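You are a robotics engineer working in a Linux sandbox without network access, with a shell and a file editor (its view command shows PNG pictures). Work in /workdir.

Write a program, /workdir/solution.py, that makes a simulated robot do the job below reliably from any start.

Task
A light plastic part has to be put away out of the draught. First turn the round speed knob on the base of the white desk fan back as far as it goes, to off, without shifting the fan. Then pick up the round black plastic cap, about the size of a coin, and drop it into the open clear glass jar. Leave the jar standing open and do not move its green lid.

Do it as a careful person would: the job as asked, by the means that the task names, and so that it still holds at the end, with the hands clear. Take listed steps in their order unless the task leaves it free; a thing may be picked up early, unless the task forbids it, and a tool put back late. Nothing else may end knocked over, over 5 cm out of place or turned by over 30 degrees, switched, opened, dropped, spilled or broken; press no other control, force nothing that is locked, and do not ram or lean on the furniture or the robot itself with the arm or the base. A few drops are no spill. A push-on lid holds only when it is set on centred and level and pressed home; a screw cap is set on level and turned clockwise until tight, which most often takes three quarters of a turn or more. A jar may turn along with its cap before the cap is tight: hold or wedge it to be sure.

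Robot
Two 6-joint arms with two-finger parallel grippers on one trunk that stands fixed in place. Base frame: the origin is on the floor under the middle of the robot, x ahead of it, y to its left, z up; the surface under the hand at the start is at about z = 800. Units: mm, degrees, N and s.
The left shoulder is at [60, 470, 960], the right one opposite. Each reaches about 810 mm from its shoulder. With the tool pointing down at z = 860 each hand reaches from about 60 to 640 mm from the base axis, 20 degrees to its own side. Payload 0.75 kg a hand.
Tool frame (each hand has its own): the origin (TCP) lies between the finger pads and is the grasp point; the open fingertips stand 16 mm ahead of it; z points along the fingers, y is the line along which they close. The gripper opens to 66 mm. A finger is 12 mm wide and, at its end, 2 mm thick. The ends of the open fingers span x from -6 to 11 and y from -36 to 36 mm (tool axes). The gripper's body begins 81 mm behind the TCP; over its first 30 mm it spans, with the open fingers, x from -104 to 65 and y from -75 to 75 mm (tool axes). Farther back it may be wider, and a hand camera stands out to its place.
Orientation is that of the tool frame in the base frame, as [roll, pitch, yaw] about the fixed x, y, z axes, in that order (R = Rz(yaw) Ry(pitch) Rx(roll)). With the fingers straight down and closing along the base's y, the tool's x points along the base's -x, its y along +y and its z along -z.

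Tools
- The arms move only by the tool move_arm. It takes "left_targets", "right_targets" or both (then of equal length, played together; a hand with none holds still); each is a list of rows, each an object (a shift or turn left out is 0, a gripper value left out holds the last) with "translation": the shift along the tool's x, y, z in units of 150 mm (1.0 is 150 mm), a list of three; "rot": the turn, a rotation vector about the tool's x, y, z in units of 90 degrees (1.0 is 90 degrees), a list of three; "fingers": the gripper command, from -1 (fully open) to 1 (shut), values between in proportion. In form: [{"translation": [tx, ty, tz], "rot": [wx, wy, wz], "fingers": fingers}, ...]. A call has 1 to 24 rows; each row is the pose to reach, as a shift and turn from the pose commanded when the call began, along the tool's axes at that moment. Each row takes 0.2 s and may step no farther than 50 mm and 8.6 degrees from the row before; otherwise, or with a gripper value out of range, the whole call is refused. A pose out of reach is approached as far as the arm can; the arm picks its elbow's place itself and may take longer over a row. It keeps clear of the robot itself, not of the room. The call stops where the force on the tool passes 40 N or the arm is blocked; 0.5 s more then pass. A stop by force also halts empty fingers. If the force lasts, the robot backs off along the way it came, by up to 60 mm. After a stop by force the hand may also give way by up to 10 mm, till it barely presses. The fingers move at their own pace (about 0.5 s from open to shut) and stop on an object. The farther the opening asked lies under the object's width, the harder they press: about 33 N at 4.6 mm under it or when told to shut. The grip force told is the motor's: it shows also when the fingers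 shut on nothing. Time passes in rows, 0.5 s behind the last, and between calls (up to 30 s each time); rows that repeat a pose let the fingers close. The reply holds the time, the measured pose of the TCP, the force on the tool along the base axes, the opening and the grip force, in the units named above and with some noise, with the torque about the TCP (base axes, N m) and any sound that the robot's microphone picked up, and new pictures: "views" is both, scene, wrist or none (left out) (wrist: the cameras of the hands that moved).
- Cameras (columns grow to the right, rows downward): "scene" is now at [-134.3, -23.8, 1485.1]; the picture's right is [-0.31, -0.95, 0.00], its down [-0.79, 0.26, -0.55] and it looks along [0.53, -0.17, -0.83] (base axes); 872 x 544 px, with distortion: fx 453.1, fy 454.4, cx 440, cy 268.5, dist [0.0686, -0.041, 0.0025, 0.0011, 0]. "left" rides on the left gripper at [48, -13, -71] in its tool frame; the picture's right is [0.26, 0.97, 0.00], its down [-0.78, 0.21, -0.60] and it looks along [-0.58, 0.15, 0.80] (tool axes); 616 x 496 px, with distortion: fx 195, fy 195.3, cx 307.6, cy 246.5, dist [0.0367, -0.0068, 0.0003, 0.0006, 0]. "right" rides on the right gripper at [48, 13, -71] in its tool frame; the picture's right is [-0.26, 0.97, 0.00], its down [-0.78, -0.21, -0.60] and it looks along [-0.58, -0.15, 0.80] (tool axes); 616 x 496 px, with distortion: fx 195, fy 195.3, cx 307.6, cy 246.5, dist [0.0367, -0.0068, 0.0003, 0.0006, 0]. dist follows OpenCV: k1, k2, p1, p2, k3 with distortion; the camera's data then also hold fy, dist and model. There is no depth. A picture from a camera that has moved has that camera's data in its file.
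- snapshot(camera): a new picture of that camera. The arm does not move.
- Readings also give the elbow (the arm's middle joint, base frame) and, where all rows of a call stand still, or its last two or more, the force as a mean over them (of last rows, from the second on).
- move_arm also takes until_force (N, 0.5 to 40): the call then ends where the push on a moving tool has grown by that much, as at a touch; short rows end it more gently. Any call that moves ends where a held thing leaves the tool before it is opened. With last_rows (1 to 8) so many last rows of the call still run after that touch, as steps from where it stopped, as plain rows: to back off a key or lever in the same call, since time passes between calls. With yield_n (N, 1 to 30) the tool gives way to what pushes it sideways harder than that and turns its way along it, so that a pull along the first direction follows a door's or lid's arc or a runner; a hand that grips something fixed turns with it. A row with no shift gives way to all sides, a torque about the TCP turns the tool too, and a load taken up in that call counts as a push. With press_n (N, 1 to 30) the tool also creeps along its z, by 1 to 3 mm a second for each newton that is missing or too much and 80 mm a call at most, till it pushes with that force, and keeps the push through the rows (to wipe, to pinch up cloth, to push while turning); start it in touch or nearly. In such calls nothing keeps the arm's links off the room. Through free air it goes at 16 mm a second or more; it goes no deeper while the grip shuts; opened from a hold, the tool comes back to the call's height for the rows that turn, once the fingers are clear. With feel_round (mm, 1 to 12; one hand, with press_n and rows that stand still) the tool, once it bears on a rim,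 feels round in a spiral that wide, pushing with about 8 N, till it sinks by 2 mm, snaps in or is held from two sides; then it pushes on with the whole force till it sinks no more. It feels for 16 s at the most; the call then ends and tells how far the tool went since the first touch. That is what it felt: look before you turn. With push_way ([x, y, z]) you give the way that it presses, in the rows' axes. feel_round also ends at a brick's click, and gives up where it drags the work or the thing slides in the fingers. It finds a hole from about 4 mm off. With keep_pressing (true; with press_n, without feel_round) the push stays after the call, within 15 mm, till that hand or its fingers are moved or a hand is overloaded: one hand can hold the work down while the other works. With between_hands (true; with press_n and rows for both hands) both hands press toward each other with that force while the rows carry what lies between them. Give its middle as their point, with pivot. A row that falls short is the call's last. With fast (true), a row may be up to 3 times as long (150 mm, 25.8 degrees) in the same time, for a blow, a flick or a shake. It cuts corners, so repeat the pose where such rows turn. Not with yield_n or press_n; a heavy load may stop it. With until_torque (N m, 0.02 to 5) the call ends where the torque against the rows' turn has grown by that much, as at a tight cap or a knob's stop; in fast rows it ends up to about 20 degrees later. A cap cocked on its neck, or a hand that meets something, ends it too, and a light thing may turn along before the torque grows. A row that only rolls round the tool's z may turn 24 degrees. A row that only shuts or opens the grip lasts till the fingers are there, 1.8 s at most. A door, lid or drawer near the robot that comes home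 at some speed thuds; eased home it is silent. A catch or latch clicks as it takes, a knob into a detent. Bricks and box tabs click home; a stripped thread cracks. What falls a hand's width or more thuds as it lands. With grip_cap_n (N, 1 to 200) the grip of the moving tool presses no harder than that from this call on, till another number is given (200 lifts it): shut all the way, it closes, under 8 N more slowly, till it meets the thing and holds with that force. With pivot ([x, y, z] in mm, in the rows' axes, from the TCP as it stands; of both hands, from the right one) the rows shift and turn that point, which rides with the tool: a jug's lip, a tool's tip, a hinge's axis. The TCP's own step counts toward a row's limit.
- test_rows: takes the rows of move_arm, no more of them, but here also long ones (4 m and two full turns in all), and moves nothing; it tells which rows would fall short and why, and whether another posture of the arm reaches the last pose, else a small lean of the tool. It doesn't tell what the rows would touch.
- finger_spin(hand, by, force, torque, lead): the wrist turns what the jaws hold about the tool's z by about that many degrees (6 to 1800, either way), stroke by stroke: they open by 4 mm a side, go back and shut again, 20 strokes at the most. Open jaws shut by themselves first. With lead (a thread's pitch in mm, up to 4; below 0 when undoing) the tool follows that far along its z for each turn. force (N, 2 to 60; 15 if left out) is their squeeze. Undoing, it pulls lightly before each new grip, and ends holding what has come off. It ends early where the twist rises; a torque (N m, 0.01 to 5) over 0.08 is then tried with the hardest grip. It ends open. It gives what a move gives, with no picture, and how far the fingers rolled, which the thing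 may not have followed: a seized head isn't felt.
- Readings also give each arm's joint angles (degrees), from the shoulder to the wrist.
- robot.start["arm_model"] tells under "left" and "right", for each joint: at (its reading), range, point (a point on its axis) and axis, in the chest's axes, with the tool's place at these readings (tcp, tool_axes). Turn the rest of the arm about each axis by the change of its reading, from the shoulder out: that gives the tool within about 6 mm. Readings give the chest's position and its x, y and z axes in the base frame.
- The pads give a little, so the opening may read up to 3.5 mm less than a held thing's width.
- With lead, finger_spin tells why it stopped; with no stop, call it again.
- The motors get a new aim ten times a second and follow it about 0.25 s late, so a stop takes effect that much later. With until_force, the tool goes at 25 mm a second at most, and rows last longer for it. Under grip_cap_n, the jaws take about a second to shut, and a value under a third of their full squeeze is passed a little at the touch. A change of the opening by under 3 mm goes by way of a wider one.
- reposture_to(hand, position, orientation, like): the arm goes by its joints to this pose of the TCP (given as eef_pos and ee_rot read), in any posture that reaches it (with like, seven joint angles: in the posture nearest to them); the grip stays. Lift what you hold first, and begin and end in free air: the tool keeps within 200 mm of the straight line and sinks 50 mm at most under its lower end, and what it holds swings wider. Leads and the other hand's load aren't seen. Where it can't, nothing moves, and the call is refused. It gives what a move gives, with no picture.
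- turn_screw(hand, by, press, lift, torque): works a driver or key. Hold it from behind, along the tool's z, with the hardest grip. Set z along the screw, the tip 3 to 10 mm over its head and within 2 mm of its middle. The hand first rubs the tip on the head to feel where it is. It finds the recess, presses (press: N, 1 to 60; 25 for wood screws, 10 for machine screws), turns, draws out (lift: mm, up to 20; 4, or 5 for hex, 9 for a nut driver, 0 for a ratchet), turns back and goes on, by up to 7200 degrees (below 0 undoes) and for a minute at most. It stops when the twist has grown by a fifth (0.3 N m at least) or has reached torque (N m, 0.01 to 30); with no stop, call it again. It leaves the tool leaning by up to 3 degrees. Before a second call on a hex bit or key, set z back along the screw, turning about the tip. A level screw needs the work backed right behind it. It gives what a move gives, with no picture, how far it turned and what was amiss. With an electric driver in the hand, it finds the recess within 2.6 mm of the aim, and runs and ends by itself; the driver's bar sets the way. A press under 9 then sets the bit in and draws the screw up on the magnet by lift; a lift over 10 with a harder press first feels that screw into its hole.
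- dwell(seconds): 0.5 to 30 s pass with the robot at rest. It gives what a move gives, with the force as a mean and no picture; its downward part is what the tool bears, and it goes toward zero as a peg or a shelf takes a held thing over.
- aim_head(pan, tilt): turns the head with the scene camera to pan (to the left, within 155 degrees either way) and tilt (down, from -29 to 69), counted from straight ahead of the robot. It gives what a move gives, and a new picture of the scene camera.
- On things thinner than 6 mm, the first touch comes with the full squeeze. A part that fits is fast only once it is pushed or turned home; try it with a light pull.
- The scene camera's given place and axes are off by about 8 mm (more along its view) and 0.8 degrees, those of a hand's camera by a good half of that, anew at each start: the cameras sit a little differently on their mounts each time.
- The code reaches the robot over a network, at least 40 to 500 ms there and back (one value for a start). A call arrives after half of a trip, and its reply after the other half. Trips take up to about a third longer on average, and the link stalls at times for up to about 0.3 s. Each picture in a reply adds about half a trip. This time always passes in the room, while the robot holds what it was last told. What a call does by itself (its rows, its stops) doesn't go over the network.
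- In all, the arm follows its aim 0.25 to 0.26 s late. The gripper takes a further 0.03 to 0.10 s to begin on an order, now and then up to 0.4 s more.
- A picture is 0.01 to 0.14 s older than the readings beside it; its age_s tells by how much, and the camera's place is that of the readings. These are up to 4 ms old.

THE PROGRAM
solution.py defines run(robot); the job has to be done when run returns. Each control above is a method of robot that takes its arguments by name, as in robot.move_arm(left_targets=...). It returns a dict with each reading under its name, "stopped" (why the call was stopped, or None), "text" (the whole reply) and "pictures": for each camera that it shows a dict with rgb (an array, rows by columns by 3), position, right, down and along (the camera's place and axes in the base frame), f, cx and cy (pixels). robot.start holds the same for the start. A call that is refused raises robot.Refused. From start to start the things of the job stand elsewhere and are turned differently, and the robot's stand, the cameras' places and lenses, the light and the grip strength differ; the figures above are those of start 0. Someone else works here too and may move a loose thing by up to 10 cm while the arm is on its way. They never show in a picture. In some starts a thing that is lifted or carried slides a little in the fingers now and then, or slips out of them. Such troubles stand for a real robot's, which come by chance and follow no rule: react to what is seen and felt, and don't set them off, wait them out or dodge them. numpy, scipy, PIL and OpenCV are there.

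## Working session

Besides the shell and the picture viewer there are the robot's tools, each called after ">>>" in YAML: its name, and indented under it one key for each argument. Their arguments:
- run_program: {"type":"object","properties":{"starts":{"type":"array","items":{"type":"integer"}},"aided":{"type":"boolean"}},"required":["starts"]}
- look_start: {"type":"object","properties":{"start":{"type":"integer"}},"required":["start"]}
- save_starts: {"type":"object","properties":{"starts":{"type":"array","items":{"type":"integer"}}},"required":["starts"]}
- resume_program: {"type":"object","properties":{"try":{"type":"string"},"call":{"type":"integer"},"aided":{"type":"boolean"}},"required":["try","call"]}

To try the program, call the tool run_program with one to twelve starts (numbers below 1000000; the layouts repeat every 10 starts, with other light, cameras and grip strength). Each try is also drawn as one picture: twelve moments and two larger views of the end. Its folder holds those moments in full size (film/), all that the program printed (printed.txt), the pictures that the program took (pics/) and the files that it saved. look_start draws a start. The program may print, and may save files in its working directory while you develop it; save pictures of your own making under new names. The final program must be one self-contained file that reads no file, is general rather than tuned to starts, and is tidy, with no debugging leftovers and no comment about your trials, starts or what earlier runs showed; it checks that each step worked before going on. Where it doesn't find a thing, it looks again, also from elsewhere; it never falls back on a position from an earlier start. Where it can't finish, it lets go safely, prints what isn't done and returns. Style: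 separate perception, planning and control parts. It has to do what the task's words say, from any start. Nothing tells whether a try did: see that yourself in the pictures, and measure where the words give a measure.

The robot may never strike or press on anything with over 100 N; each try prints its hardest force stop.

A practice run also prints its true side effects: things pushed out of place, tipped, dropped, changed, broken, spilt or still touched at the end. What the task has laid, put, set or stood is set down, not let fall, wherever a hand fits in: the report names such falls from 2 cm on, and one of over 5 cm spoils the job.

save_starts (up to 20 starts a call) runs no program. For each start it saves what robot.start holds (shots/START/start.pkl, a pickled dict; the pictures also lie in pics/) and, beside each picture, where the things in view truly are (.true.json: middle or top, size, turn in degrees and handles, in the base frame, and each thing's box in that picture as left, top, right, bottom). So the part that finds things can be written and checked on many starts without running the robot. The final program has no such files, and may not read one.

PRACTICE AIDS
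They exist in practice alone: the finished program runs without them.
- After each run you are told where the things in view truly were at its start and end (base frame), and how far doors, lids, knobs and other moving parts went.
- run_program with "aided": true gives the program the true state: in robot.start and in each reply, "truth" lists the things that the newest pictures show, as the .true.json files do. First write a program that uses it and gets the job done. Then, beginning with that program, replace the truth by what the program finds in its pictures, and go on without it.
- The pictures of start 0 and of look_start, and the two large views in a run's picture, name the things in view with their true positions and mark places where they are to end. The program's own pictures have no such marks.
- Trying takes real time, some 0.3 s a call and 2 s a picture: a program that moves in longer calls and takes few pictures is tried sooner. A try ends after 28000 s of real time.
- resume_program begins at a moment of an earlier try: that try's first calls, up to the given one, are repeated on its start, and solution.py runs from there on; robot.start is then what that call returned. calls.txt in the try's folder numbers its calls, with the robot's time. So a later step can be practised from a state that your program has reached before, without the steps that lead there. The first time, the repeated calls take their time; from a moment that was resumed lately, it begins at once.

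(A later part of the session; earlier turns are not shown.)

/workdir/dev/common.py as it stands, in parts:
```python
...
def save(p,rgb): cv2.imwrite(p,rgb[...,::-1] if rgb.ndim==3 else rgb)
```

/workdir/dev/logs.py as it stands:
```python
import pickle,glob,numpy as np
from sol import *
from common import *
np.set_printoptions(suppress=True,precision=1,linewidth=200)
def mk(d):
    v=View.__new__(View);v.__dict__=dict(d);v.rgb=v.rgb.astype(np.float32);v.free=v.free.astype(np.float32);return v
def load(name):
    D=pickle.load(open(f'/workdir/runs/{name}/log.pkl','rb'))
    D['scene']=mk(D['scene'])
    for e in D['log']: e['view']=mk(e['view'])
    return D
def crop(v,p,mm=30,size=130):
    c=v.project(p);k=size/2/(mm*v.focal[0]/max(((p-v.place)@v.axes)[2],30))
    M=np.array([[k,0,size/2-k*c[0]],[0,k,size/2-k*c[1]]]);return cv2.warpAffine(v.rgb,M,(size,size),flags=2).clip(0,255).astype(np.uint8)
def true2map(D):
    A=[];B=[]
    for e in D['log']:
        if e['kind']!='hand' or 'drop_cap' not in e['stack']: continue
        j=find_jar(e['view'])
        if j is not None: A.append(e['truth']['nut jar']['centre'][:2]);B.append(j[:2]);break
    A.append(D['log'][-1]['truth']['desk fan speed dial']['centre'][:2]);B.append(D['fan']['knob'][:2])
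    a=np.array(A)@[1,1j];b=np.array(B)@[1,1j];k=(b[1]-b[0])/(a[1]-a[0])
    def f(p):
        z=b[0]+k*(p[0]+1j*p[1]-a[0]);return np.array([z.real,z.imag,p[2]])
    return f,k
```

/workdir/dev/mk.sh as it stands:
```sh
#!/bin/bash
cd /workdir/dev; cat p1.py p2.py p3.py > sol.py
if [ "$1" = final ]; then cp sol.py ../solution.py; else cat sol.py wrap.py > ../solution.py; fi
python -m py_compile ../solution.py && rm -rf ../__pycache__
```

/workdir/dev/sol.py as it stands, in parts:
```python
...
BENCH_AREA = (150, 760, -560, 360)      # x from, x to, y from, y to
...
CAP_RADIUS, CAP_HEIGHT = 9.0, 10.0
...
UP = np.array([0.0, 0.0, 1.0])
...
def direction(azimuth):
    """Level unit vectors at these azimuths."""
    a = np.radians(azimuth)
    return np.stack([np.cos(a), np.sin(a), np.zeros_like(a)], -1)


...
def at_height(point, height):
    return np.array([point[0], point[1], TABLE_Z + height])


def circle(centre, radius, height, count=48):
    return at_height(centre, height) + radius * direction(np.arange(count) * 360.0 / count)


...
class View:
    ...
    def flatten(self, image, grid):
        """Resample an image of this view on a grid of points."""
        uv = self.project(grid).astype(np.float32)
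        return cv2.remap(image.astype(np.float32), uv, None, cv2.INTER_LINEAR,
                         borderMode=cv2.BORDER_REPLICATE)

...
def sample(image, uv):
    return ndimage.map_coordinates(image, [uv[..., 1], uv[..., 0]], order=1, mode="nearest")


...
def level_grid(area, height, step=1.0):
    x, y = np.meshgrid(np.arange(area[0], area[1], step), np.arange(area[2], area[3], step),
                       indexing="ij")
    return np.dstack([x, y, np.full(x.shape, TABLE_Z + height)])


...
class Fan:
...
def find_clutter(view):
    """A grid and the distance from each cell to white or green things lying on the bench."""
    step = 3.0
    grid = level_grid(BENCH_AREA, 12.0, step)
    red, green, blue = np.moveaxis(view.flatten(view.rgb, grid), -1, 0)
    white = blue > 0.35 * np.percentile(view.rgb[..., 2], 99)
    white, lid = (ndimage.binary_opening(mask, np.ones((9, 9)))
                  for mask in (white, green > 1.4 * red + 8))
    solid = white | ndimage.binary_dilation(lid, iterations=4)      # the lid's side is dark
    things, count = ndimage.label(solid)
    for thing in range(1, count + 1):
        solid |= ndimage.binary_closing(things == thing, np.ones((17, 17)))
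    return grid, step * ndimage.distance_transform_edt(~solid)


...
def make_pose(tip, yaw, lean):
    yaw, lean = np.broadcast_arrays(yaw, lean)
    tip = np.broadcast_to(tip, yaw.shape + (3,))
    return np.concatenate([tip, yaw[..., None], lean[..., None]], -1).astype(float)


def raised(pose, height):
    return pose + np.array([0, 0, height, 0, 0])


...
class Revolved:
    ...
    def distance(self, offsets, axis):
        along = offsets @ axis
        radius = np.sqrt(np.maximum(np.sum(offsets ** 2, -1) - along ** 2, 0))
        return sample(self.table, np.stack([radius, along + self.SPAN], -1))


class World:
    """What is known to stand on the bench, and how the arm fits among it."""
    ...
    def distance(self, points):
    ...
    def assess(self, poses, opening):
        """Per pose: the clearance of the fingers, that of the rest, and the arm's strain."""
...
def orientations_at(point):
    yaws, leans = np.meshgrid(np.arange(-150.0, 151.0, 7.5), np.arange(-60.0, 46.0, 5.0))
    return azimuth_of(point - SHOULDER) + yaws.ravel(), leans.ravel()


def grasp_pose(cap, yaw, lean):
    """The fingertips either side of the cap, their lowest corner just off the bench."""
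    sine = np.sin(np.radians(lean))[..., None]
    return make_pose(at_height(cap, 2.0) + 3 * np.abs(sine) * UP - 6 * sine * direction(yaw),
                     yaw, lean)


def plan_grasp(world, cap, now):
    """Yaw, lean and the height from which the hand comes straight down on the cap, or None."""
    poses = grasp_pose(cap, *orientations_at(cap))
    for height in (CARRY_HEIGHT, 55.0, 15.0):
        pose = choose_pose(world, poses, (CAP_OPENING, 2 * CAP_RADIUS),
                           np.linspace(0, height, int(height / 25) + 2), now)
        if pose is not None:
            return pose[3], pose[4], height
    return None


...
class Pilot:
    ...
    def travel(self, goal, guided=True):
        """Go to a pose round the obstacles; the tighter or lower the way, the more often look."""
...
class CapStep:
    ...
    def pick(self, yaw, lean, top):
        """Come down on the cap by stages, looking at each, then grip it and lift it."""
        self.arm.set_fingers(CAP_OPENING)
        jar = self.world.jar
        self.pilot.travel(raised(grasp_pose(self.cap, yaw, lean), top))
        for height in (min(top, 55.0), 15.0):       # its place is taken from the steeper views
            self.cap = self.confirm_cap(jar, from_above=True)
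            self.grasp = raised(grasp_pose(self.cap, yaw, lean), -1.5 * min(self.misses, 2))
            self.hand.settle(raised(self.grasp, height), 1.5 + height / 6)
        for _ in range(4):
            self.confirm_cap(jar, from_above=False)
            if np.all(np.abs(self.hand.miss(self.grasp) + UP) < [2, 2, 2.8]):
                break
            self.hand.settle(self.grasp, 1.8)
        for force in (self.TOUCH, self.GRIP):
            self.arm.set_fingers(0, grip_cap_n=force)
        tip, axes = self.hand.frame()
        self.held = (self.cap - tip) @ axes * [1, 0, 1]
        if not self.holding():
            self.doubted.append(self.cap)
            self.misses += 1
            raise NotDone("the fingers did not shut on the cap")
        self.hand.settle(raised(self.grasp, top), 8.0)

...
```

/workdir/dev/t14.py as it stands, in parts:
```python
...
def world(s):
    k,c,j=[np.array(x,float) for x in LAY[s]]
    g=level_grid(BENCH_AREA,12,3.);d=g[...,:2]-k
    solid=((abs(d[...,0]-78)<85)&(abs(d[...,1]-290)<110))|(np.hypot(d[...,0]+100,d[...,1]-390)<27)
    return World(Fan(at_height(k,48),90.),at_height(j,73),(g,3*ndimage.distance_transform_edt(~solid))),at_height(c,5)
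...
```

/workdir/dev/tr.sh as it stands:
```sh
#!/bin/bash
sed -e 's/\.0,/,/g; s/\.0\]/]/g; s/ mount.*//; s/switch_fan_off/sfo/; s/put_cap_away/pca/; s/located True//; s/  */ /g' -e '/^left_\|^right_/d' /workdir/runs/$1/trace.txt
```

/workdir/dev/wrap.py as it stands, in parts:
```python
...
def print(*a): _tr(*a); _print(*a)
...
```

```bash
cd /workdir/dev; ./tr.sh 027_start107 | grep -v "lead\|path" | sed -n '/out of the working/,$p' | cut -c1-230 | head -120
```

```text
Trying again, because the cap lay out of the working arm's reach.
79 t=373.9 attempt>search>look>look>picture>move_arm 1 l [445.7, 87.1, 962.5] w 49.9 0.0 F [10, -10.8, -0.2] | knob [529, -210, 847] -0.0 cap [516, 116, 805] 180 jar [397, 79, 844]
 look 28 pose [453.4 -80.8 938.8 30.8 -18.3] offset [ 6.5 4.4 -7.6] twist [-3.7 -2.8 2.6]
 jar [398.2 -75.9 873.5]
 cap [ 517.6 -112.3] 0.77 0.81
80 t=376.6 attempt>pick>set_fingers>move_arm 2 l [445, 86.7, 962.8] w 43.9 0.1 F [2.3, -3, -3] | knob [529, -210, 847] -0.0 cap [516, 116, 805] 180 jar [397, 79, 844]
82 t=379.2 attempt>pick>confirm_cap>look>look>picture>move_arm 1 l [511.2, 120.5, 936.8] w 43.9 0.0 F [-15.7, 12.9, -4.4] | knob [529, -210, 847] -0.0 cap [516, 116, 805] 180 jar [397, 79, 844]
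 look 29 pose [ 517.6 -115.9 914.8 7.5 -13.7] offset [ 6.1 3.7 -5.8] twist [-3.9 -2. 2.4]
 jar None
83 t=None attempt>pick>confirm_cap>look>look_from_head>snapshot 0 l None w None None F None | knob [529, -210, 847] -0.0 cap [516, 116, 805] 180 jar [397, 79, 844]
 jar [397.1 -74.8 873.5]
 cap [ 518.6 -110.3] 0.79 1.69
85 t=383.4 attempt>pick>confirm_cap>look>look>picture>move_arm 1 l [512.3, 118.2, 872.8] w 43.9 0.1 F [2, 0.2, 1.1] | knob [529, -210, 847] -0.0 cap [516, 116, 805] 180 jar [397, 79, 844]
 look 31 pose [ 518.1 -113. 851.9 8.4 -14.5] offset [ 5.2 4.2 -4.6] twist [-3.9 -2.1 3. ]
 jar None
86 t=None attempt>pick>confirm_cap>look>look_from_head>snapshot 0 l None w None None F None | knob [529, -210, 847] -0.0 cap [516, 116, 805] 180 jar [397, 79, 844]
 jar [397.1 -74.8 873.5]
 cap [ 518.6 -111.3] 0.84 1.20
89 t=387.9 attempt>pick>confirm_cap>look>look>picture>move_arm 1 l [513.4, 117.7, 835.5] w 43.9 0.0 F [6.1, -4.1, -1.9] | knob [529, -210, 847] -0.0 cap [516, 116, 805] 180 jar [397, 79, 844]
 look 33 pose [ 519. -111.5 814.4 8. -12.8] offset [ 5. 4.9 -4.9] twist [-4. -0.1 3.4]
 jar None
90 t=None attempt>pick>confirm_cap>look>look_from_head>snapshot 0 l None w None None F None | knob [529, -210, 847] -0.0 cap [516, 116, 805] 180 jar [397, 79, 844]
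 jar [397.1 -74.8 873.5]
 cap [ 518.6 -112.3] 0.63 0.75
96 t=394.7 attempt>pick>confirm_cap>look>look>picture>move_arm 1 l [515.9, 115.3, 832.5] w 44.9 2.4 F [-13.2, 7.5, 22.3] | knob [529, -210, 847] -0.0 cap [516, 116, 805] 180 jar [397, 79, 844]
 look 35 pose [ 519.7 -108.1 815.1 9.1 -17.6] offset [ 2.4 5.8 -1.2] twist [-2.9 -2. 4. ]
 jar None
97 t=None attempt>pick>confirm_cap>look>look_from_head>snapshot 0 l None w None None F None | knob [529, -210, 847] -0.0 cap [516, 116, 805] 180 jar [397, 79, 844]
 jar [397.5 -74.8 873.5]
 cap [ 514.6 -112.3] 0.50 1.59
103 t=403.0 attempt>pick>confirm_cap>look>look>picture>move_arm 1 l [518.7, 114.5, 833.6] w 44.2 0.9 F [-8.8, 0.2, 26.1] | knob [529, -210, 847] -0.0 cap [516, 116, 805] 180 jar [397, 79, 844]
 look 37 pose [ 523.9 -109. 813.7 7.3 -15.1] offset [ 4.3 4.4 -3.7] twist [-4. -1.3 3. ]
 jar None
104 t=None attempt>pick>confirm_cap>look>look_from_head>snapshot 0 l None w None None F None | knob [529, -210, 847] -0.0 cap [516, 116, 805] 180 jar [397, 79, 844]
 jar [397.5 -74.8 873.5]
 cap [ 514.6 -112.3] 0.62 0.92
108 t=408.2 attempt>pick>confirm_cap>look>look>picture>move_arm 1 l [515.3, 115.5, 822.7] w 43.6 0.0 F [-15.1, 5, 15.6] | knob [529, -210, 847] -0.0 cap [511, 116, 805] 180 jar [397, 79, 844]
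 look 39 pose [ 520.5 -109.7 803.2 8.8 -15.3] offset [ 4.2 4.5 -3.3] twist [-3.7 -1.2 3.4]
 jar None
109 t=None attempt>pick>confirm_cap>look>look_from_head>snapshot 0 l None w None None F None | knob [529, -210, 847] -0.0 cap [511, 116, 805] 180 jar [397, 79, 844]
 jar [397.1 -74.8 873.5]
 cap [ 512.6 -112.3] 0.52 1.46
110 t=413.9 attempt>pick>set_fingers>move_arm 2 l [523.2, 127.2, 822.1] w 0.0 3.2 F [-2.7, 2.7, 14.6] | knob [529, -210, 847] -0.0 cap [509, 130, 805] 180 jar [397, 79, 844]
111 t=414.9 attempt>pick>set_fingers>move_arm 2 l [523.2, 127.2, 822.1] w 0.0 2.9 F [-3.1, 3.5, 15.2] | knob [529, -210, 847] -0.0 cap [509, 130, 805] 180 jar [397, 79, 844]
Trying again, because the fingers did not shut on the cap.
114 t=418.9 attempt>search>travel>look>look>picture>move_arm 1 l [494.7, 114.3, 873.6] w 0.0 3.3 F [-5.7, 3.5, -5.8] 
 look 41 pose [ 501. -107.7 852.7 16.2 -17.6] offset [ 5. 5.2 -4.7] twist [-3.8 -2.3 3.2]
 jar None
115 t=None attempt>search>travel>look>look_from_head>snapshot 0 l None w None None F None 
 jar [397.1 -74.8 873.5]
117 t=422.9 attempt>search>look>look>picture>move_arm 1 l [448.4, 89.1, 965.8] w 0.0 3.6 F [0.1, 0.4, -5.4] 
 look 43 pose [456.2 -82.1 942. 29.5 -19.7] offset [ 6.3 4.9 -7.8] twist [-3.7 -2.8 2.6]
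 jar [398.3 -75.9 873.5]
 cap [ 492.4 -126.6] 1.16 1.69
118 t=425.8 attempt>pick>set_fingers>move_arm 2 l [448.4, 88.7, 966.8] w 43.5 0.0 F [3.1, -2.6, -3.1] 
121 t=434.1 attempt>pick>confirm_cap>look>look>picture>move_arm 1 l [482.6, 135, 932.7] w 43.5 0.1 F [1.6, -0.9, -4.9] 
 look 44 pose [ 489.4 -129.8 910.8 181.1 8.5] offset [ 2. 4.6 -6.4] twist [-3.4 -1.9 2.6]
 jar [402.1 -75.1 873.5]
 cap [ 495.4 -126.6] 1.35 2.14
123 t=437.8 attempt>pick>confirm_cap>look>look>picture>move_arm 1 l [488.5, 133.5, 873.8] w 43.5 0.0 F [5.2, -4.8, 1.5] 
 look 45 pose [ 495.1 -128.1 852.9 181.4 9.6] offset [ 1.5 4.8 -5.4] twist [-3.3 -1.8 3.2]
 jar None
124 t=None attempt>pick>confirm_cap>look>look_from_head>snapshot 0 l None w None None F None 
 jar [397.2 -74.7 873.5]
 cap [ 495.4 -127.6] 1.30 1.88
126 t=441.8 attempt>pick>confirm_cap>look>look>picture>move_arm 1 l [489, 136, 833.2] w 43.5 0.0 F [7.4, -6.1, 2.8] 
 look 47 pose [ 495.3 -130.4 813.3 180.9 9.6] offset [ 1.1 5. -4.5] twist [-3.2 -1.7 3.4]
 jar None
127 t=None attempt>pick>confirm_cap>look>look_from_head>snapshot 0 l None w None None F None 
 jar [397.2 -74.7 873.5]
 cap [ 492.4 -127.6] 1.12 0.87
132 t=448.1 attempt>pick>confirm_cap>look>look>picture>move_arm 1 l [489.7, 133.1, 821.2] w 43.5 0.0 F [1.7, -2, -4.9] 
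 look 49 pose [ 496.3 -127. 801.3 181.1 9.9] offset [ 1.4 5.4 -4.5] twist [-3.2 -1.7 3.6]
 jar None
133 t=None attempt>pick>confirm_cap>look>look_from_head>snapshot 0 l None w None None F None 
 jar None
 cap [ 492.4 -127.6] 0.93 0.95
134 t=452.4 attempt>pick>set_fingers>move_arm 2 l [489.7, 133.2, 822.8] w 16.5 7.1 F [-2.8, 3.3, 0.4] | knob [529, -210, 847] -0.0 cap [494, 133, 805] 180 jar [397, 79, 844]
135 t=454.0 attempt>pick>set_fingers>move_arm 2 l [489.8, 133.1, 823.1] w 16.2 15.5 F [3, -2.7, 0.5] | knob [529, -210, 847] -0.0 cap [494, 133, 806] 180 jar [397, 79, 844]
138 t=459.5 attempt>drop>look>look>picture>move_arm 1 l [392.9, 81, 949.3] w 16.1 15.6 F [12.2, -12.1, 0.4] | knob [529, -210, 847] -0.0 cap [395, 82, 926] 171 jar [397, 79, 844]
 look 51 pose [399.9 -77.2 924.8 183.5 0.8] offset [ 4.4 2.8 -8.5] twist [-2.9 -2.4 2.6]
 jar [400.2 -75.1 873.5]
140 t=462.4 attempt>drop>look>look>picture>move_arm 1 l [394.4, 79.9, 929.7] w 16.1 16.3 F [-4.8, 4.5, -1.4] | knob [529, -210, 847] -0.0 cap [396, 82, 906] 170 jar [397, 79, 844]
 look 52 pose [400.9 -77. 905.7 184.4 -0.1] offset [ 4.2 2.1 -7.9] twist [-2.9 -2.4 2.7]
 jar [399.1 -75.5 873.5]
142 t=465.3 attempt>drop>look>look>picture>move_arm 1 l [392, 79.1, 917.5] w 16.1 16.2 F [-12.7, 13, -2.5] | knob [529, -210, 847] -0.0 cap [394, 81, 894] 170 jar [397, 79, 844]
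 look 53 pose [398.5 -76. 893.6 185. 0. ] offset [ 4.2 2.2 -7.8] twist [-2.8 -2.4 2.8]
 jar [399.1 -75.5 873.5]
143 t=467.6 attempt>drop>set_fingers>move_arm 2 l [392.1, 78.8, 917.7] w 27.1 0.1 F [-9.1, 9.6, -1.4] | knob [529, -210, 847] -0.0 cap [401, 96, 813] 90 jar [397, 79, 844]
146 t=473.0 attempt>in_jar>set_fingers>move_arm 2 l [346.7, 70.1, 937.1] w 44.1 0.1 F [9.8, -12.3, 0.6] | knob [529, -210, 847] -0.0 cap [401, 96, 813] 90 jar [397, 79, 844]
147 t=473.9 attempt>in_jar>look>look>picture>move_arm 1 l [346.6, 70.1, 937.1] w 44.1 0.0 F [8.5, -10.7, 0.3] | knob [529, -210, 847] -0.0 cap [401, 96, 813] 90 jar [397, 79, 844]
 look 54 pose [354.9 -67.4 913.1 184.4 0.4] offset [ 5.9 2. -7.9] twist [-2.7 -2.6 2.9]
 jar [399.5 -75.1 873.5]
The cap lies in the jar.
world (Fan(knob=array([ 528.3, -211.3, 848. ]), heading=93.97532867931054), array([397.9, 68.1, 873.5]))
```

View /workdir/runs/027_start107/film.png

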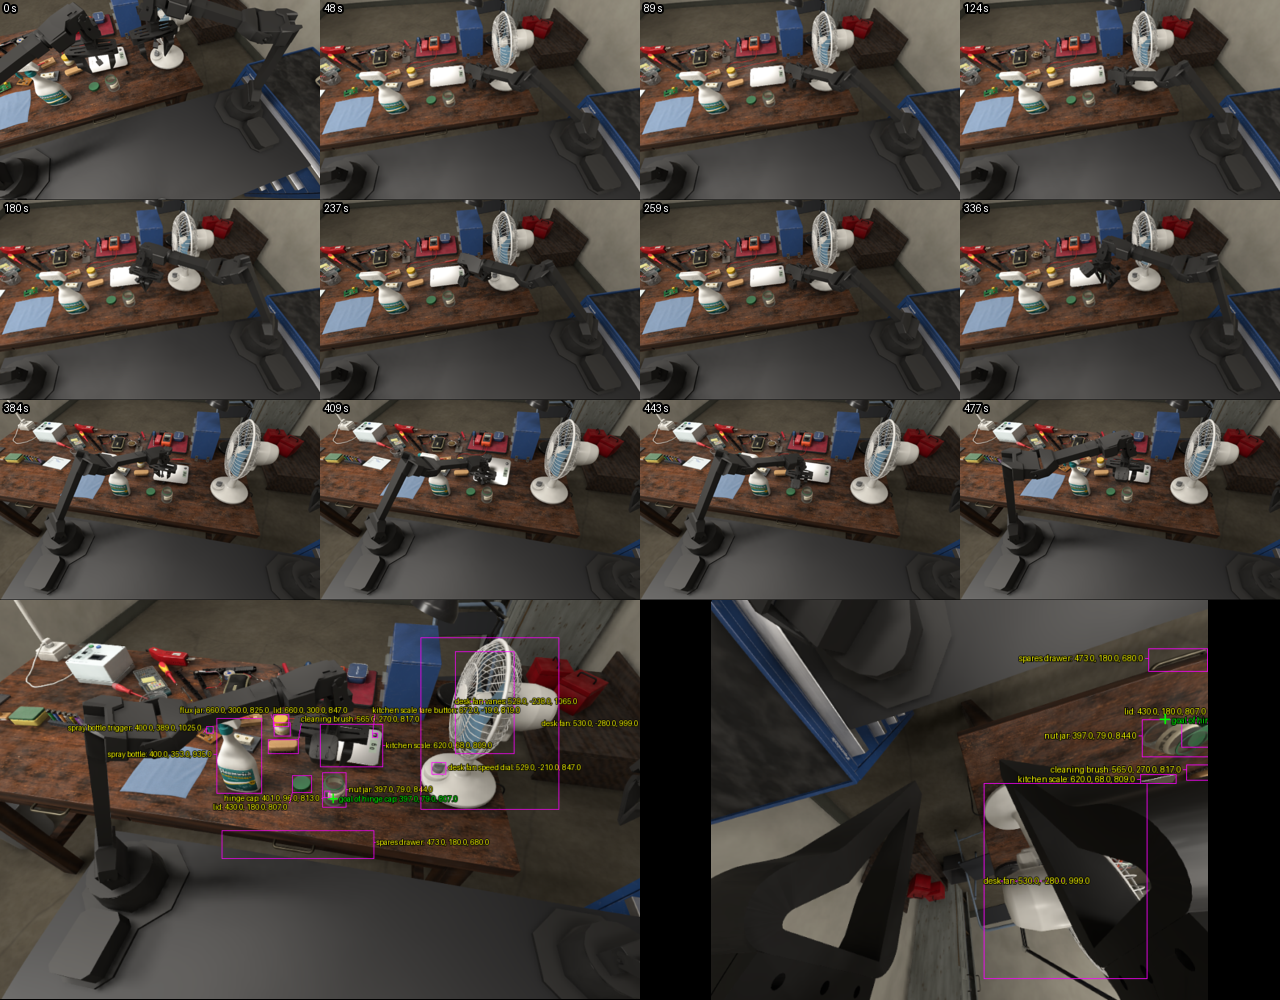

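```bash
cd /workdir/dev; cat common.py; cat t48.py; ls ../runs/027_start107/pics | grep scene | tr '\n' ' ' | cut -c1-900; ./tr.sh 027_start107 | grep -v "lead" | sed -n '/hand_over/,/out of the working/p' | cut -c1-170 | head -40
```

```text
import json,glob,pickle,numpy as np,cv2
def truth(s):
    seen={}
    for c in ['scene','left','right']:
        j=json.load(open(f'/workdir/shots/{s}/pics/000_{c}.true.json'))
        for t in j['things']:
            n=t['name']
            if n=='lid' and t['size'][0]!=54: n='lid2'
            seen[n]=t
    return seen
def start(s): return pickle.load(open(f'/workdir/shots/{s}/start.pkl','rb'))
def mont(ims,cols):
    h=max(i.shape[0] for i in ims);w=max(i.shape[1] for i in ims)
    rows=(len(ims)+cols-1)//cols
    M=np.zeros((rows*h,cols*w,3),np.uint8)
    for k,i in enumerate(ims):
        if i.ndim==2: i=np.dstack([i]*3)
        M[k//cols*h:k//cols*h+i.shape[0],k%cols*w:k%cols*w+i.shape[1]]=i
    return M
def save(p,rgb): cv2.imwrite(p,rgb[...,::-1] if rgb.ndim==3 else rgb)
from logs import *
from multiprocessing import Pool
RUNS={7:'018_start7',3:'018_start43',1:'022_start71',5:'025_start75'}
F=np.array([1,-1,1.])
def mir(v):
    return View(Mirror._picture(Mirror.__new__(Mirror),dict(rgb=v.rgb,f=v.focal[0],fy=v.focal[1],cx=v.centre[0],cy=v.centre[1],dist=v.distortion,position=v.place,right=v.axes[:,0],down=v.axes[:,1],along=v.axes[:,2])))
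def job(L):
    D=load(RUNS[L]);sc=D['scene'];ms=mir(sc)
    W,M=(World(find_fan(s),find_jar(s),find_bottle(s),find_clutter(s)) for s in (sc,ms))
    M.doubt=30;h=len(high_poses(M));M.doubt=0
    print(L,W.fan,M.fan,W.jar,M.jar,W.bottle,M.bottle,h,len(high_poses(M)),flush=True)
    now=make_pose(np.array([400,0,950.]),60,0)
    im=(255*(sc.flatten(sc.rgb,level_grid((200,620,-300,360),0,1.))/255)**.7).astype(np.uint8)
    for x in range(235,600,20):
        for y in range(-120,300,20):
            p=np.array([x,y,805.])
            if W.distance(p[None])[0]<7 or level_distance(p,W.jar)>220: continue
            c=(0,255,0) if plan_grasp(W,p,now) else (0,200,255) if plan_grasp(M,p*F,now) else (255,0,0)
            cv2.circle(im,(y+300,x-200),4,c,-1)
    for f in (lambda:plan_release(M,np.zeros(3),now),lambda:plan_peering(M,now)):
        try: print(L,f(),flush=True)
        except NotDone as e: print(L,e,flush=True)
    return im[::-1,::-1]
with Pool(2) as P: save('/tmp/a.png',mont(P.map(job,list(RUNS)),2))
131_scene.json 131_scene.png 132_scene.json 132_scene.png 144_scene.json 144_scene.png 147_scene.json 147_scene.png 151_scene.json 151_scene.png 155_scene.json 155_scene.png 162_scene.json 162_scene.png 167_scene.json 167_scene.png 175_scene.json 175_scene.png 178_scene.json 178_scene.png 206_scene.json 206_scene.png 207_scene.json 207_scene.png 218_scene.json 218_scene.png 221_scene.json 221_scene.png 225_scene.json 225_scene.png 232_scene.json 232_scene.png 239_scene.json 239_scene.png 244_scene.json 244_scene.png 250_scene.json 250_scene.png 259_scene.json 259_scene.png 262_scene.json 262_scene.png 268_scene.json 268_scene.png 
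69 t=352.5 attempt>start_afresh>hand_over 0 r [196.1, -396.5, 1125.1] w 50.2 0.1 F [7.2, 4.1, 7.4] | knob [529, -210, 847] -0.0 cap [516, 116, 805] 180 jar [397, 79, 844]
70 t=354.2 attempt>start_afresh>hand_over>survey>clear_the_view>follow>move_arm 5 l [201.3, 400.5, 1100.7] w 66.0 0.0 F [6, -2.1, 7.7] | knob [529, -210, 847] -0.0 cap [5
71 t=355.3 empt>start_afresh>hand_over>survey>clear_the_view>set_fingers>move_arm 2 l [201.2, 399.5, 1100.3] w 66.0 0.0 F [4.8, -0.1, 7.4] | knob [529, -210, 847] -0.0 ca
72 t=356.7 attempt>start_afresh>hand_over>survey>aim_head 0 l [201.2, 399.5, 1100.1] w 66.0 0.0 F [4.3, -0.1, 6] | knob [529, -210, 847] -0.0 cap [516, 116, 805] 180 jar 
73 t=None attempt>start_afresh>hand_over>survey>snapshot 0 l None w None None F None | knob [529, -210, 847] -0.0 cap [516, 116, 805] 180 jar [397, 79, 844]
 jar [400.5 -78.1 873.5]
 path [ 198.2 -399.6 1084.3 0.1 0.1] -> [341.1 36.2 950. 0. -20. ] 2 min 44 41 0.6 cpu 0.0
75 t=364.5 attempt>start_afresh>hand_over>survey>look>picture>move_arm 1 l [337.7, -33.6, 958.4] w 66.0 0.2 F [0.2, -1.8, 2.4] | knob [529, -210, 847] -0.0 cap [516, 116,
 look 26 pose [351. 35.2 939.2 1.7 -23.2] offset [10.7 2. -3.2] twist [-3. -3.5 1.8]
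 jar [397.1 -74.8 873.5]
76 t=367.8 attempt>start_afresh>hand_over>survey>set_fingers>move_arm 2 l [337.7, -33.8, 958.3] w 49.9 0.1 F [-0.4, 0.3, 1.9] | knob [529, -210, 847] -0.0 cap [516, 116, 
77 t=368.7 attempt>start_afresh>hand_over>survey>look>look>picture>move_arm 1 l [337.7, -33.8, 958.2] w 49.9 0.0 F [-0.4, 0.7, 1.9] | knob [529, -210, 847] -0.0 cap [516,
 look 27 pose [351.1 35.3 939. 1.7 -23.2] offset [10.8 1.9 -3.1] twist [-3. -3.5 1.8]
 jar [397.1 -72.9 873.5]
 cap [ 519.6 -112.3] 0.48 0.74
Trying again, because the cap lay out of the working arm's reach.
```

```bash
cd /workdir/dev; cat logs.py; cat > t49.py <<'E'
from logs import *
D=load('027_start107');L=D['log']
e=L[30];print(e['kind']);v=e['view']
if isinstance(v,dict): print(v.keys())
grid,gaps=find_clutter(v)
area=(460,620,-220,60)
g=level_grid(area,12.,.25)
im=(255*(v.flatten(v.rgb,g)/255)**.7).astype(np.uint8)
cells=(g[...,:2]-grid[0,0,:2])/3
G=sample(gaps,cells[...,::-1])
im[(G>0.01)&(G<0.5)]=(255,0,0)
for y in range(-170,20,20):
    xs=np.arange(500,540,.5);gg=sample(gaps,((np.c_[xs,xs*0+y]-grid[0,0,:2])/3)[:,::-1]); print(y,xs[np.argmax(gg<0.01)])
print(e['truth'].get('kitchen scale'))
ims=[im[::-1,::-1]]
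h=[L[k]['view'].rgb.astype(np.uint8) for k in (33,35)]
save('/tmp/a.png',np.vstack([cv2.resize(ims[0],(1232,704)),np.hstack(h)]))
E
python t49.py
```

```text
import pickle,glob,numpy as np
from sol import *
from common import *
np.set_printoptions(suppress=True,precision=1,linewidth=200)
def mk(d):
    v=View.__new__(View);v.__dict__=dict(d);v.rgb=v.rgb.astype(np.float32);v.free=v.free.astype(np.float32);return v
def load(name):
    D=pickle.load(open(f'/workdir/runs/{name}/log.pkl','rb'))
    D['scene']=mk(D['scene'])
    for e in D['log']: e['view']=mk(e['view'])
    return D
def crop(v,p,mm=30,size=130):
    c=v.project(p);k=size/2/(mm*v.focal[0]/max(((p-v.place)@v.axes)[2],30))
    M=np.array([[k,0,size/2-k*c[0]],[0,k,size/2-k*c[1]]]);return cv2.warpAffine(v.rgb,M,(size,size),flags=2).clip(0,255).astype(np.uint8)
def true2map(D):
    A=[];B=[]
    for e in D['log']:
        if e['kind']!='hand' or 'drop_cap' not in e['stack']: continue
        j=find_jar(e['view'])
        if j is not None: A.append(e['truth']['nut jar']['centre'][:2]);B.append(j[:2]);break
    A.append(D['log'][-1]['truth']['desk fan speed dial']['centre'][:2]);B.append(D['fan']['knob'][:2])
    a=np.array(A)@[1,1j];b=np.array(B)@[1,1j];k=(b[1]-b[0])/(a[1]-a[0])
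    def f(p):
        z=b[0]+k*(p[0]+1j*p[1]-a[0]);return np.array([z.real,z.imag,p[2]])
    return f,k
head
-170 528.0
-150 528.0
-130 528.0
-110 528.0
-90 528.0
-70 528.0
-50 528.0
-30 528.0
-10 528.0
10 528.0
{'name': 'kitchen scale', 'centre': [608.0, 80.0, 809.0], 'size': [170.0, 220.0, 18.0], 'yaw': 0.0, 'tilt': 0, 'foot_top_z': [800.0, 818.0]}
```

View /tmp/a.png

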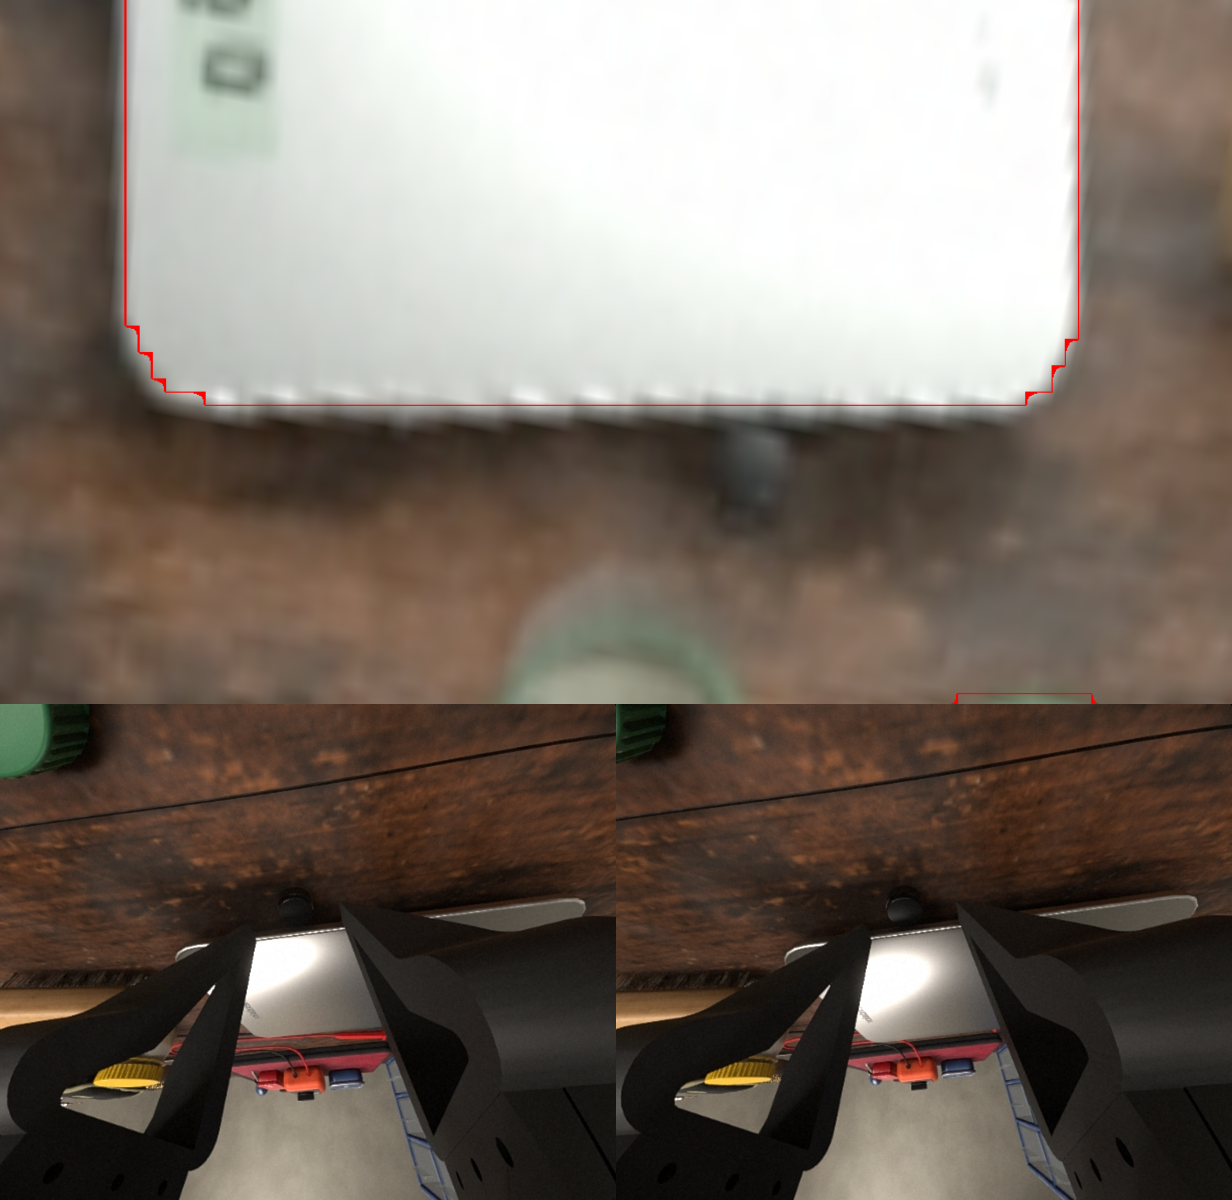

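```bash
cd /workdir/dev; python - <<'E'
s=open('p1.py').read()
s=s.replace("grid = level_grid(BENCH_AREA, 12.0, step)","grid = level_grid(BENCH_AREA, 16.0, step)")
s=s.replace("return grid, step * ndimage.distance_transform_edt(~solid)","return grid, step * np.maximum(ndimage.distance_transform_edt(~solid) - 0.5, 0)")
open('p1.py','w').write(s)
s=open('p2.py').read()
s=s.replace('''def grasp_pose(cap, yaw, lean):
    """The fingertips either side of the cap, their lowest corner just off the bench."""
    sine = np.sin(np.radians(lean))[..., None]
    return make_pose(at_height(cap, 2.0) + 3 * np.abs(sine) * UP - 6 * sine * direction(yaw),
                     yaw, lean)
''','''def grip_point(world, cap):
    """The cap's middle, or a little short of it if the cap lies against something."""
    points = circle(cap, 3.0, CAP_HEIGHT / 2)
    gaps = world.distance(points)
    return points[gaps.argmax()] if gaps.mean() < CAP_RADIUS + 3 else cap


def grasp_pose(world, cap, yaw, lean):
    """The fingertips either side of the cap, their lowest corner just off the bench."""
    middle, sine = at_height(grip_point(world, cap), 2.0), np.sin(np.radians(lean))[..., None]
    return make_pose(middle + 3 * np.abs(sine) * UP - 6 * sine * direction(yaw), yaw, lean)
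''')
s=s.replace("poses = grasp_pose(cap, *orientations_at(cap))","poses = grasp_pose(world, cap, *orientations_at(cap))")
open('p2.py','w').write(s)
s=open('p3.py').read()
s=s.replace("self.pilot.travel(raised(grasp_pose(self.cap, yaw, lean), top))","self.pilot.travel(raised(grasp_pose(self.world, self.cap, yaw, lean), top))")
s=s.replace("""            self.grasp = raised(grasp_pose(self.cap, yaw, lean), -1.5 * min(self.misses, 2))
""","""            self.grasp = raised(grasp_pose(self.world, self.cap, yaw, lean), -deeper)
""")
s=s.replace("""        jar = self.world.jar
        self.pilot.travel(raised(grasp_pose(""","""        jar, deeper = self.world.jar, 1.5 * min(self.misses, 2)
        self.pilot.travel(raised(grasp_pose(""")
open('p3.py','w').write(s)
E
./mk.sh; grep -n "grasp_pose\|deeper" sol.py; python t49.py | head -5; cat > t50.py <<'E'
from logs import *
D=load('027_start107');L=D['log']
s=L[30]['view']
import glob,json
W=World(Fan(np.array([529,210,848.]),-90),np.array([397,-75,873.5]),np.array([400,-350,800.]),find_clutter(s))
for c in ([516,-112],[518.6,-111],[520,-111],[514,-111],[512,-111]):
    c=np.array([*c,805.]);p=plan_grasp(W,c,make_pose(np.array([450,-80,940.]),30,-18))
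    print(c,p,p and grasp_pose(W,c,*p[:2]),p and W.assess(grasp_pose(W,c,*p[:2])[None],44))
E
python t50.py
```

```text
809:def grasp_pose(world, cap, yaw, lean):
817:    poses = grasp_pose(world, cap, *orientations_at(cap))
1288:        self.misses = 0         # after a grip on nothing the next one goes deeper
1335:        jar, deeper = self.world.jar, 1.5 * min(self.misses, 2)
1336:        self.pilot.travel(raised(grasp_pose(self.world, self.cap, yaw, lean), top))
1339:            self.grasp = raised(grasp_pose(self.world, self.cap, yaw, lean), -deeper)
head
-170 525.0
-150 525.0
-130 525.0
-110 525.0
[ 516. -112.  805.] (np.float64(0.6350232249799888), np.float64(-10.0), 115.0) [ 514.  -112.   802.5    0.6  -10. ] (array([4.3]), array([16.8]), array([0.1]))
[ 518.6 -111.   805. ] (np.float64(0.5544530078002836), np.float64(-10.0), 115.0) [ 516.6 -111.   802.5    0.6  -10. ] (array([1.7]), array([18.7]), array([0.1]))
[ 520. -111.  805.] (np.float64(0.4697158020582961), np.float64(-15.0), 115.0) [ 518.6 -111.   802.8    0.5  -15. ] (array([0.5]), array([12.4]), array([0.]))
[ 514. -111.  805.] (np.float64(8.335145951871397), np.float64(-10.0), 115.0) [ 512.  -110.8  802.5    8.3  -10. ] (array([2.9]), array([17.7]), array([0.]))
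[ 512. -111.  805.] (np.float64(8.458281722144015), np.float64(-10.0), 115.0) [ 510.  -110.8  802.5    8.5  -10. ] (array([4.9]), array([16.2]), array([0.]))
```

>>> resume_program:
  try: "026_start107"
  call: 102
  aided: true

```text
start 107: the program ran to its end; ended at 433 s after 118 calls; force stops 0; side effects: none; picture: runs/028_start107/film.png
truly, at the start (base frame, mm): desk fan speed dial middle [530.0, -210.0, 847.0], turned to 80.0 degrees (shut 0.0, open 120.0); hinge cap middle [479.0, -10.0, 805.0], turned -72.0 degrees; nut jar middle [397.0, 79.0, 844.0], turned 9.0 degrees; desk fan vanes middle [530.0, -238.0, 1065.0], turned to 18456.0 degrees (shut 0.0, open 180.0); lid middle [430.0, 180.0, 807.0], turned -90.0 degrees; spray bottle trigger middle [400.0, 389.0, 1025.0], turned to -0.0 degrees (shut 0.0, open 20.0); spray bottle middle [400.0, 353.0, 935.0], turned -90.0 degrees; desk fan middle [530.0, -280.0, 999.0], turned 180.0 degrees; kitchen scale middle [608.0, 80.0, 809.0], turned 0.0 degrees; cleaning brush middle [565.0, 270.0, 817.0], turned -78.0 degrees; spares drawer middle [473.0, 180.0, 680.0], slid to 0.0 (shut 0.0, open 300.0)
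truly, at the end (base frame, mm): desk fan speed dial middle [529.0, -210.0, 847.0], turned to -0.0 degrees (shut 0.0, open 120.0); hinge cap middle [407.0, 77.0, 812.0], turned -41.0 degrees; nut jar middle [397.0, 79.0, 844.0], turned 9.0 degrees; lid middle [430.0, 180.0, 807.0], turned -90.0 degrees; spray bottle middle [400.0, 353.0, 935.0], turned -90.0 degrees; kitchen scale middle [608.0, 80.0, 809.0], turned 0.0 degrees; cleaning brush middle [565.0, 270.0, 817.0], turned -78.0 degrees; kitchen scale tare button middle [663.0, -6.0, 819.0], slid to -0.0 (shut 0.0, open 2.0); desk fan vanes middle [529.0, -238.0, 1065.0], turned to 217403.6 degrees (shut 0.0, open 180.0); spares drawer middle [473.0, 180.0, 680.0], slid to 0.0 (shut 0.0, open 300.0); lid middle [660.0, 300.0, 847.0], turned -120.0 degrees; flux jar middle [660.0, 300.0, 825.0], turned -120.0 degrees; desk fan middle [529.0, -280.0, 999.0], turned -180.0 degrees; test probe middle [727.0, 3.0, 806.0], turned -95.0 degrees; terminal block middle [575.0, 410.0, 813.0], turned -97.0 degrees; test probe middle [766.0, 43.0, 806.0], turned -86.0 degrees
truly, parts that move: desk fan speed dial turns from 0 (shut) to 120 (open) degrees: 80 at the start, -0 to 80 on the way, -0 at the end; desk fan vanes turns from 0 (shut) to 180 (open) degrees: 18456 at the start, 18456 to 217404 on the way, 217404 at the end; spray bottle trigger turns from 0 (shut) to 20 (open) degrees: -0 at the start, -0 to -0 on the way, -0 at the end; spares drawer slides from 0 (shut) to 300 (open) mm: 0 at the start, 0 to 0 on the way, 0 at the end; kitchen scale tare button slides from 0 (shut) to 2 (open) mm: -0 at the start, -0 to -0 on the way, -0 at the end; top right small parts cabinet drawer slides from 0 (shut) to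 117 (open) mm: 0 at the start, 0 to 0 on the way, 0 at the end; middle right small parts cabinet drawer slides from 0 (shut) to 117 (open) mm: 0 at the start, 0 to 0 on the way, 0 at the end; bottom right small parts cabinet drawer slides from 0 (shut) to 117 (open) mm: 0 at the start, 0 to 0 on the way, 0 at the end
The knob is at its stop, 0 mm from where it was first seen.
Trying again, because the cap lay out of the working arm's reach.
The cap lies in the jar.
```

```bash
cd /workdir/dev; cat > force.py <<'E'
_pg = plan_grasp
def plan_grasp(*a):
    return _pg(*a) if len(_JOB) > 1 else None
E
./mk.sh; cat force.py >> ../solution.py
```

```text
(no output)
```

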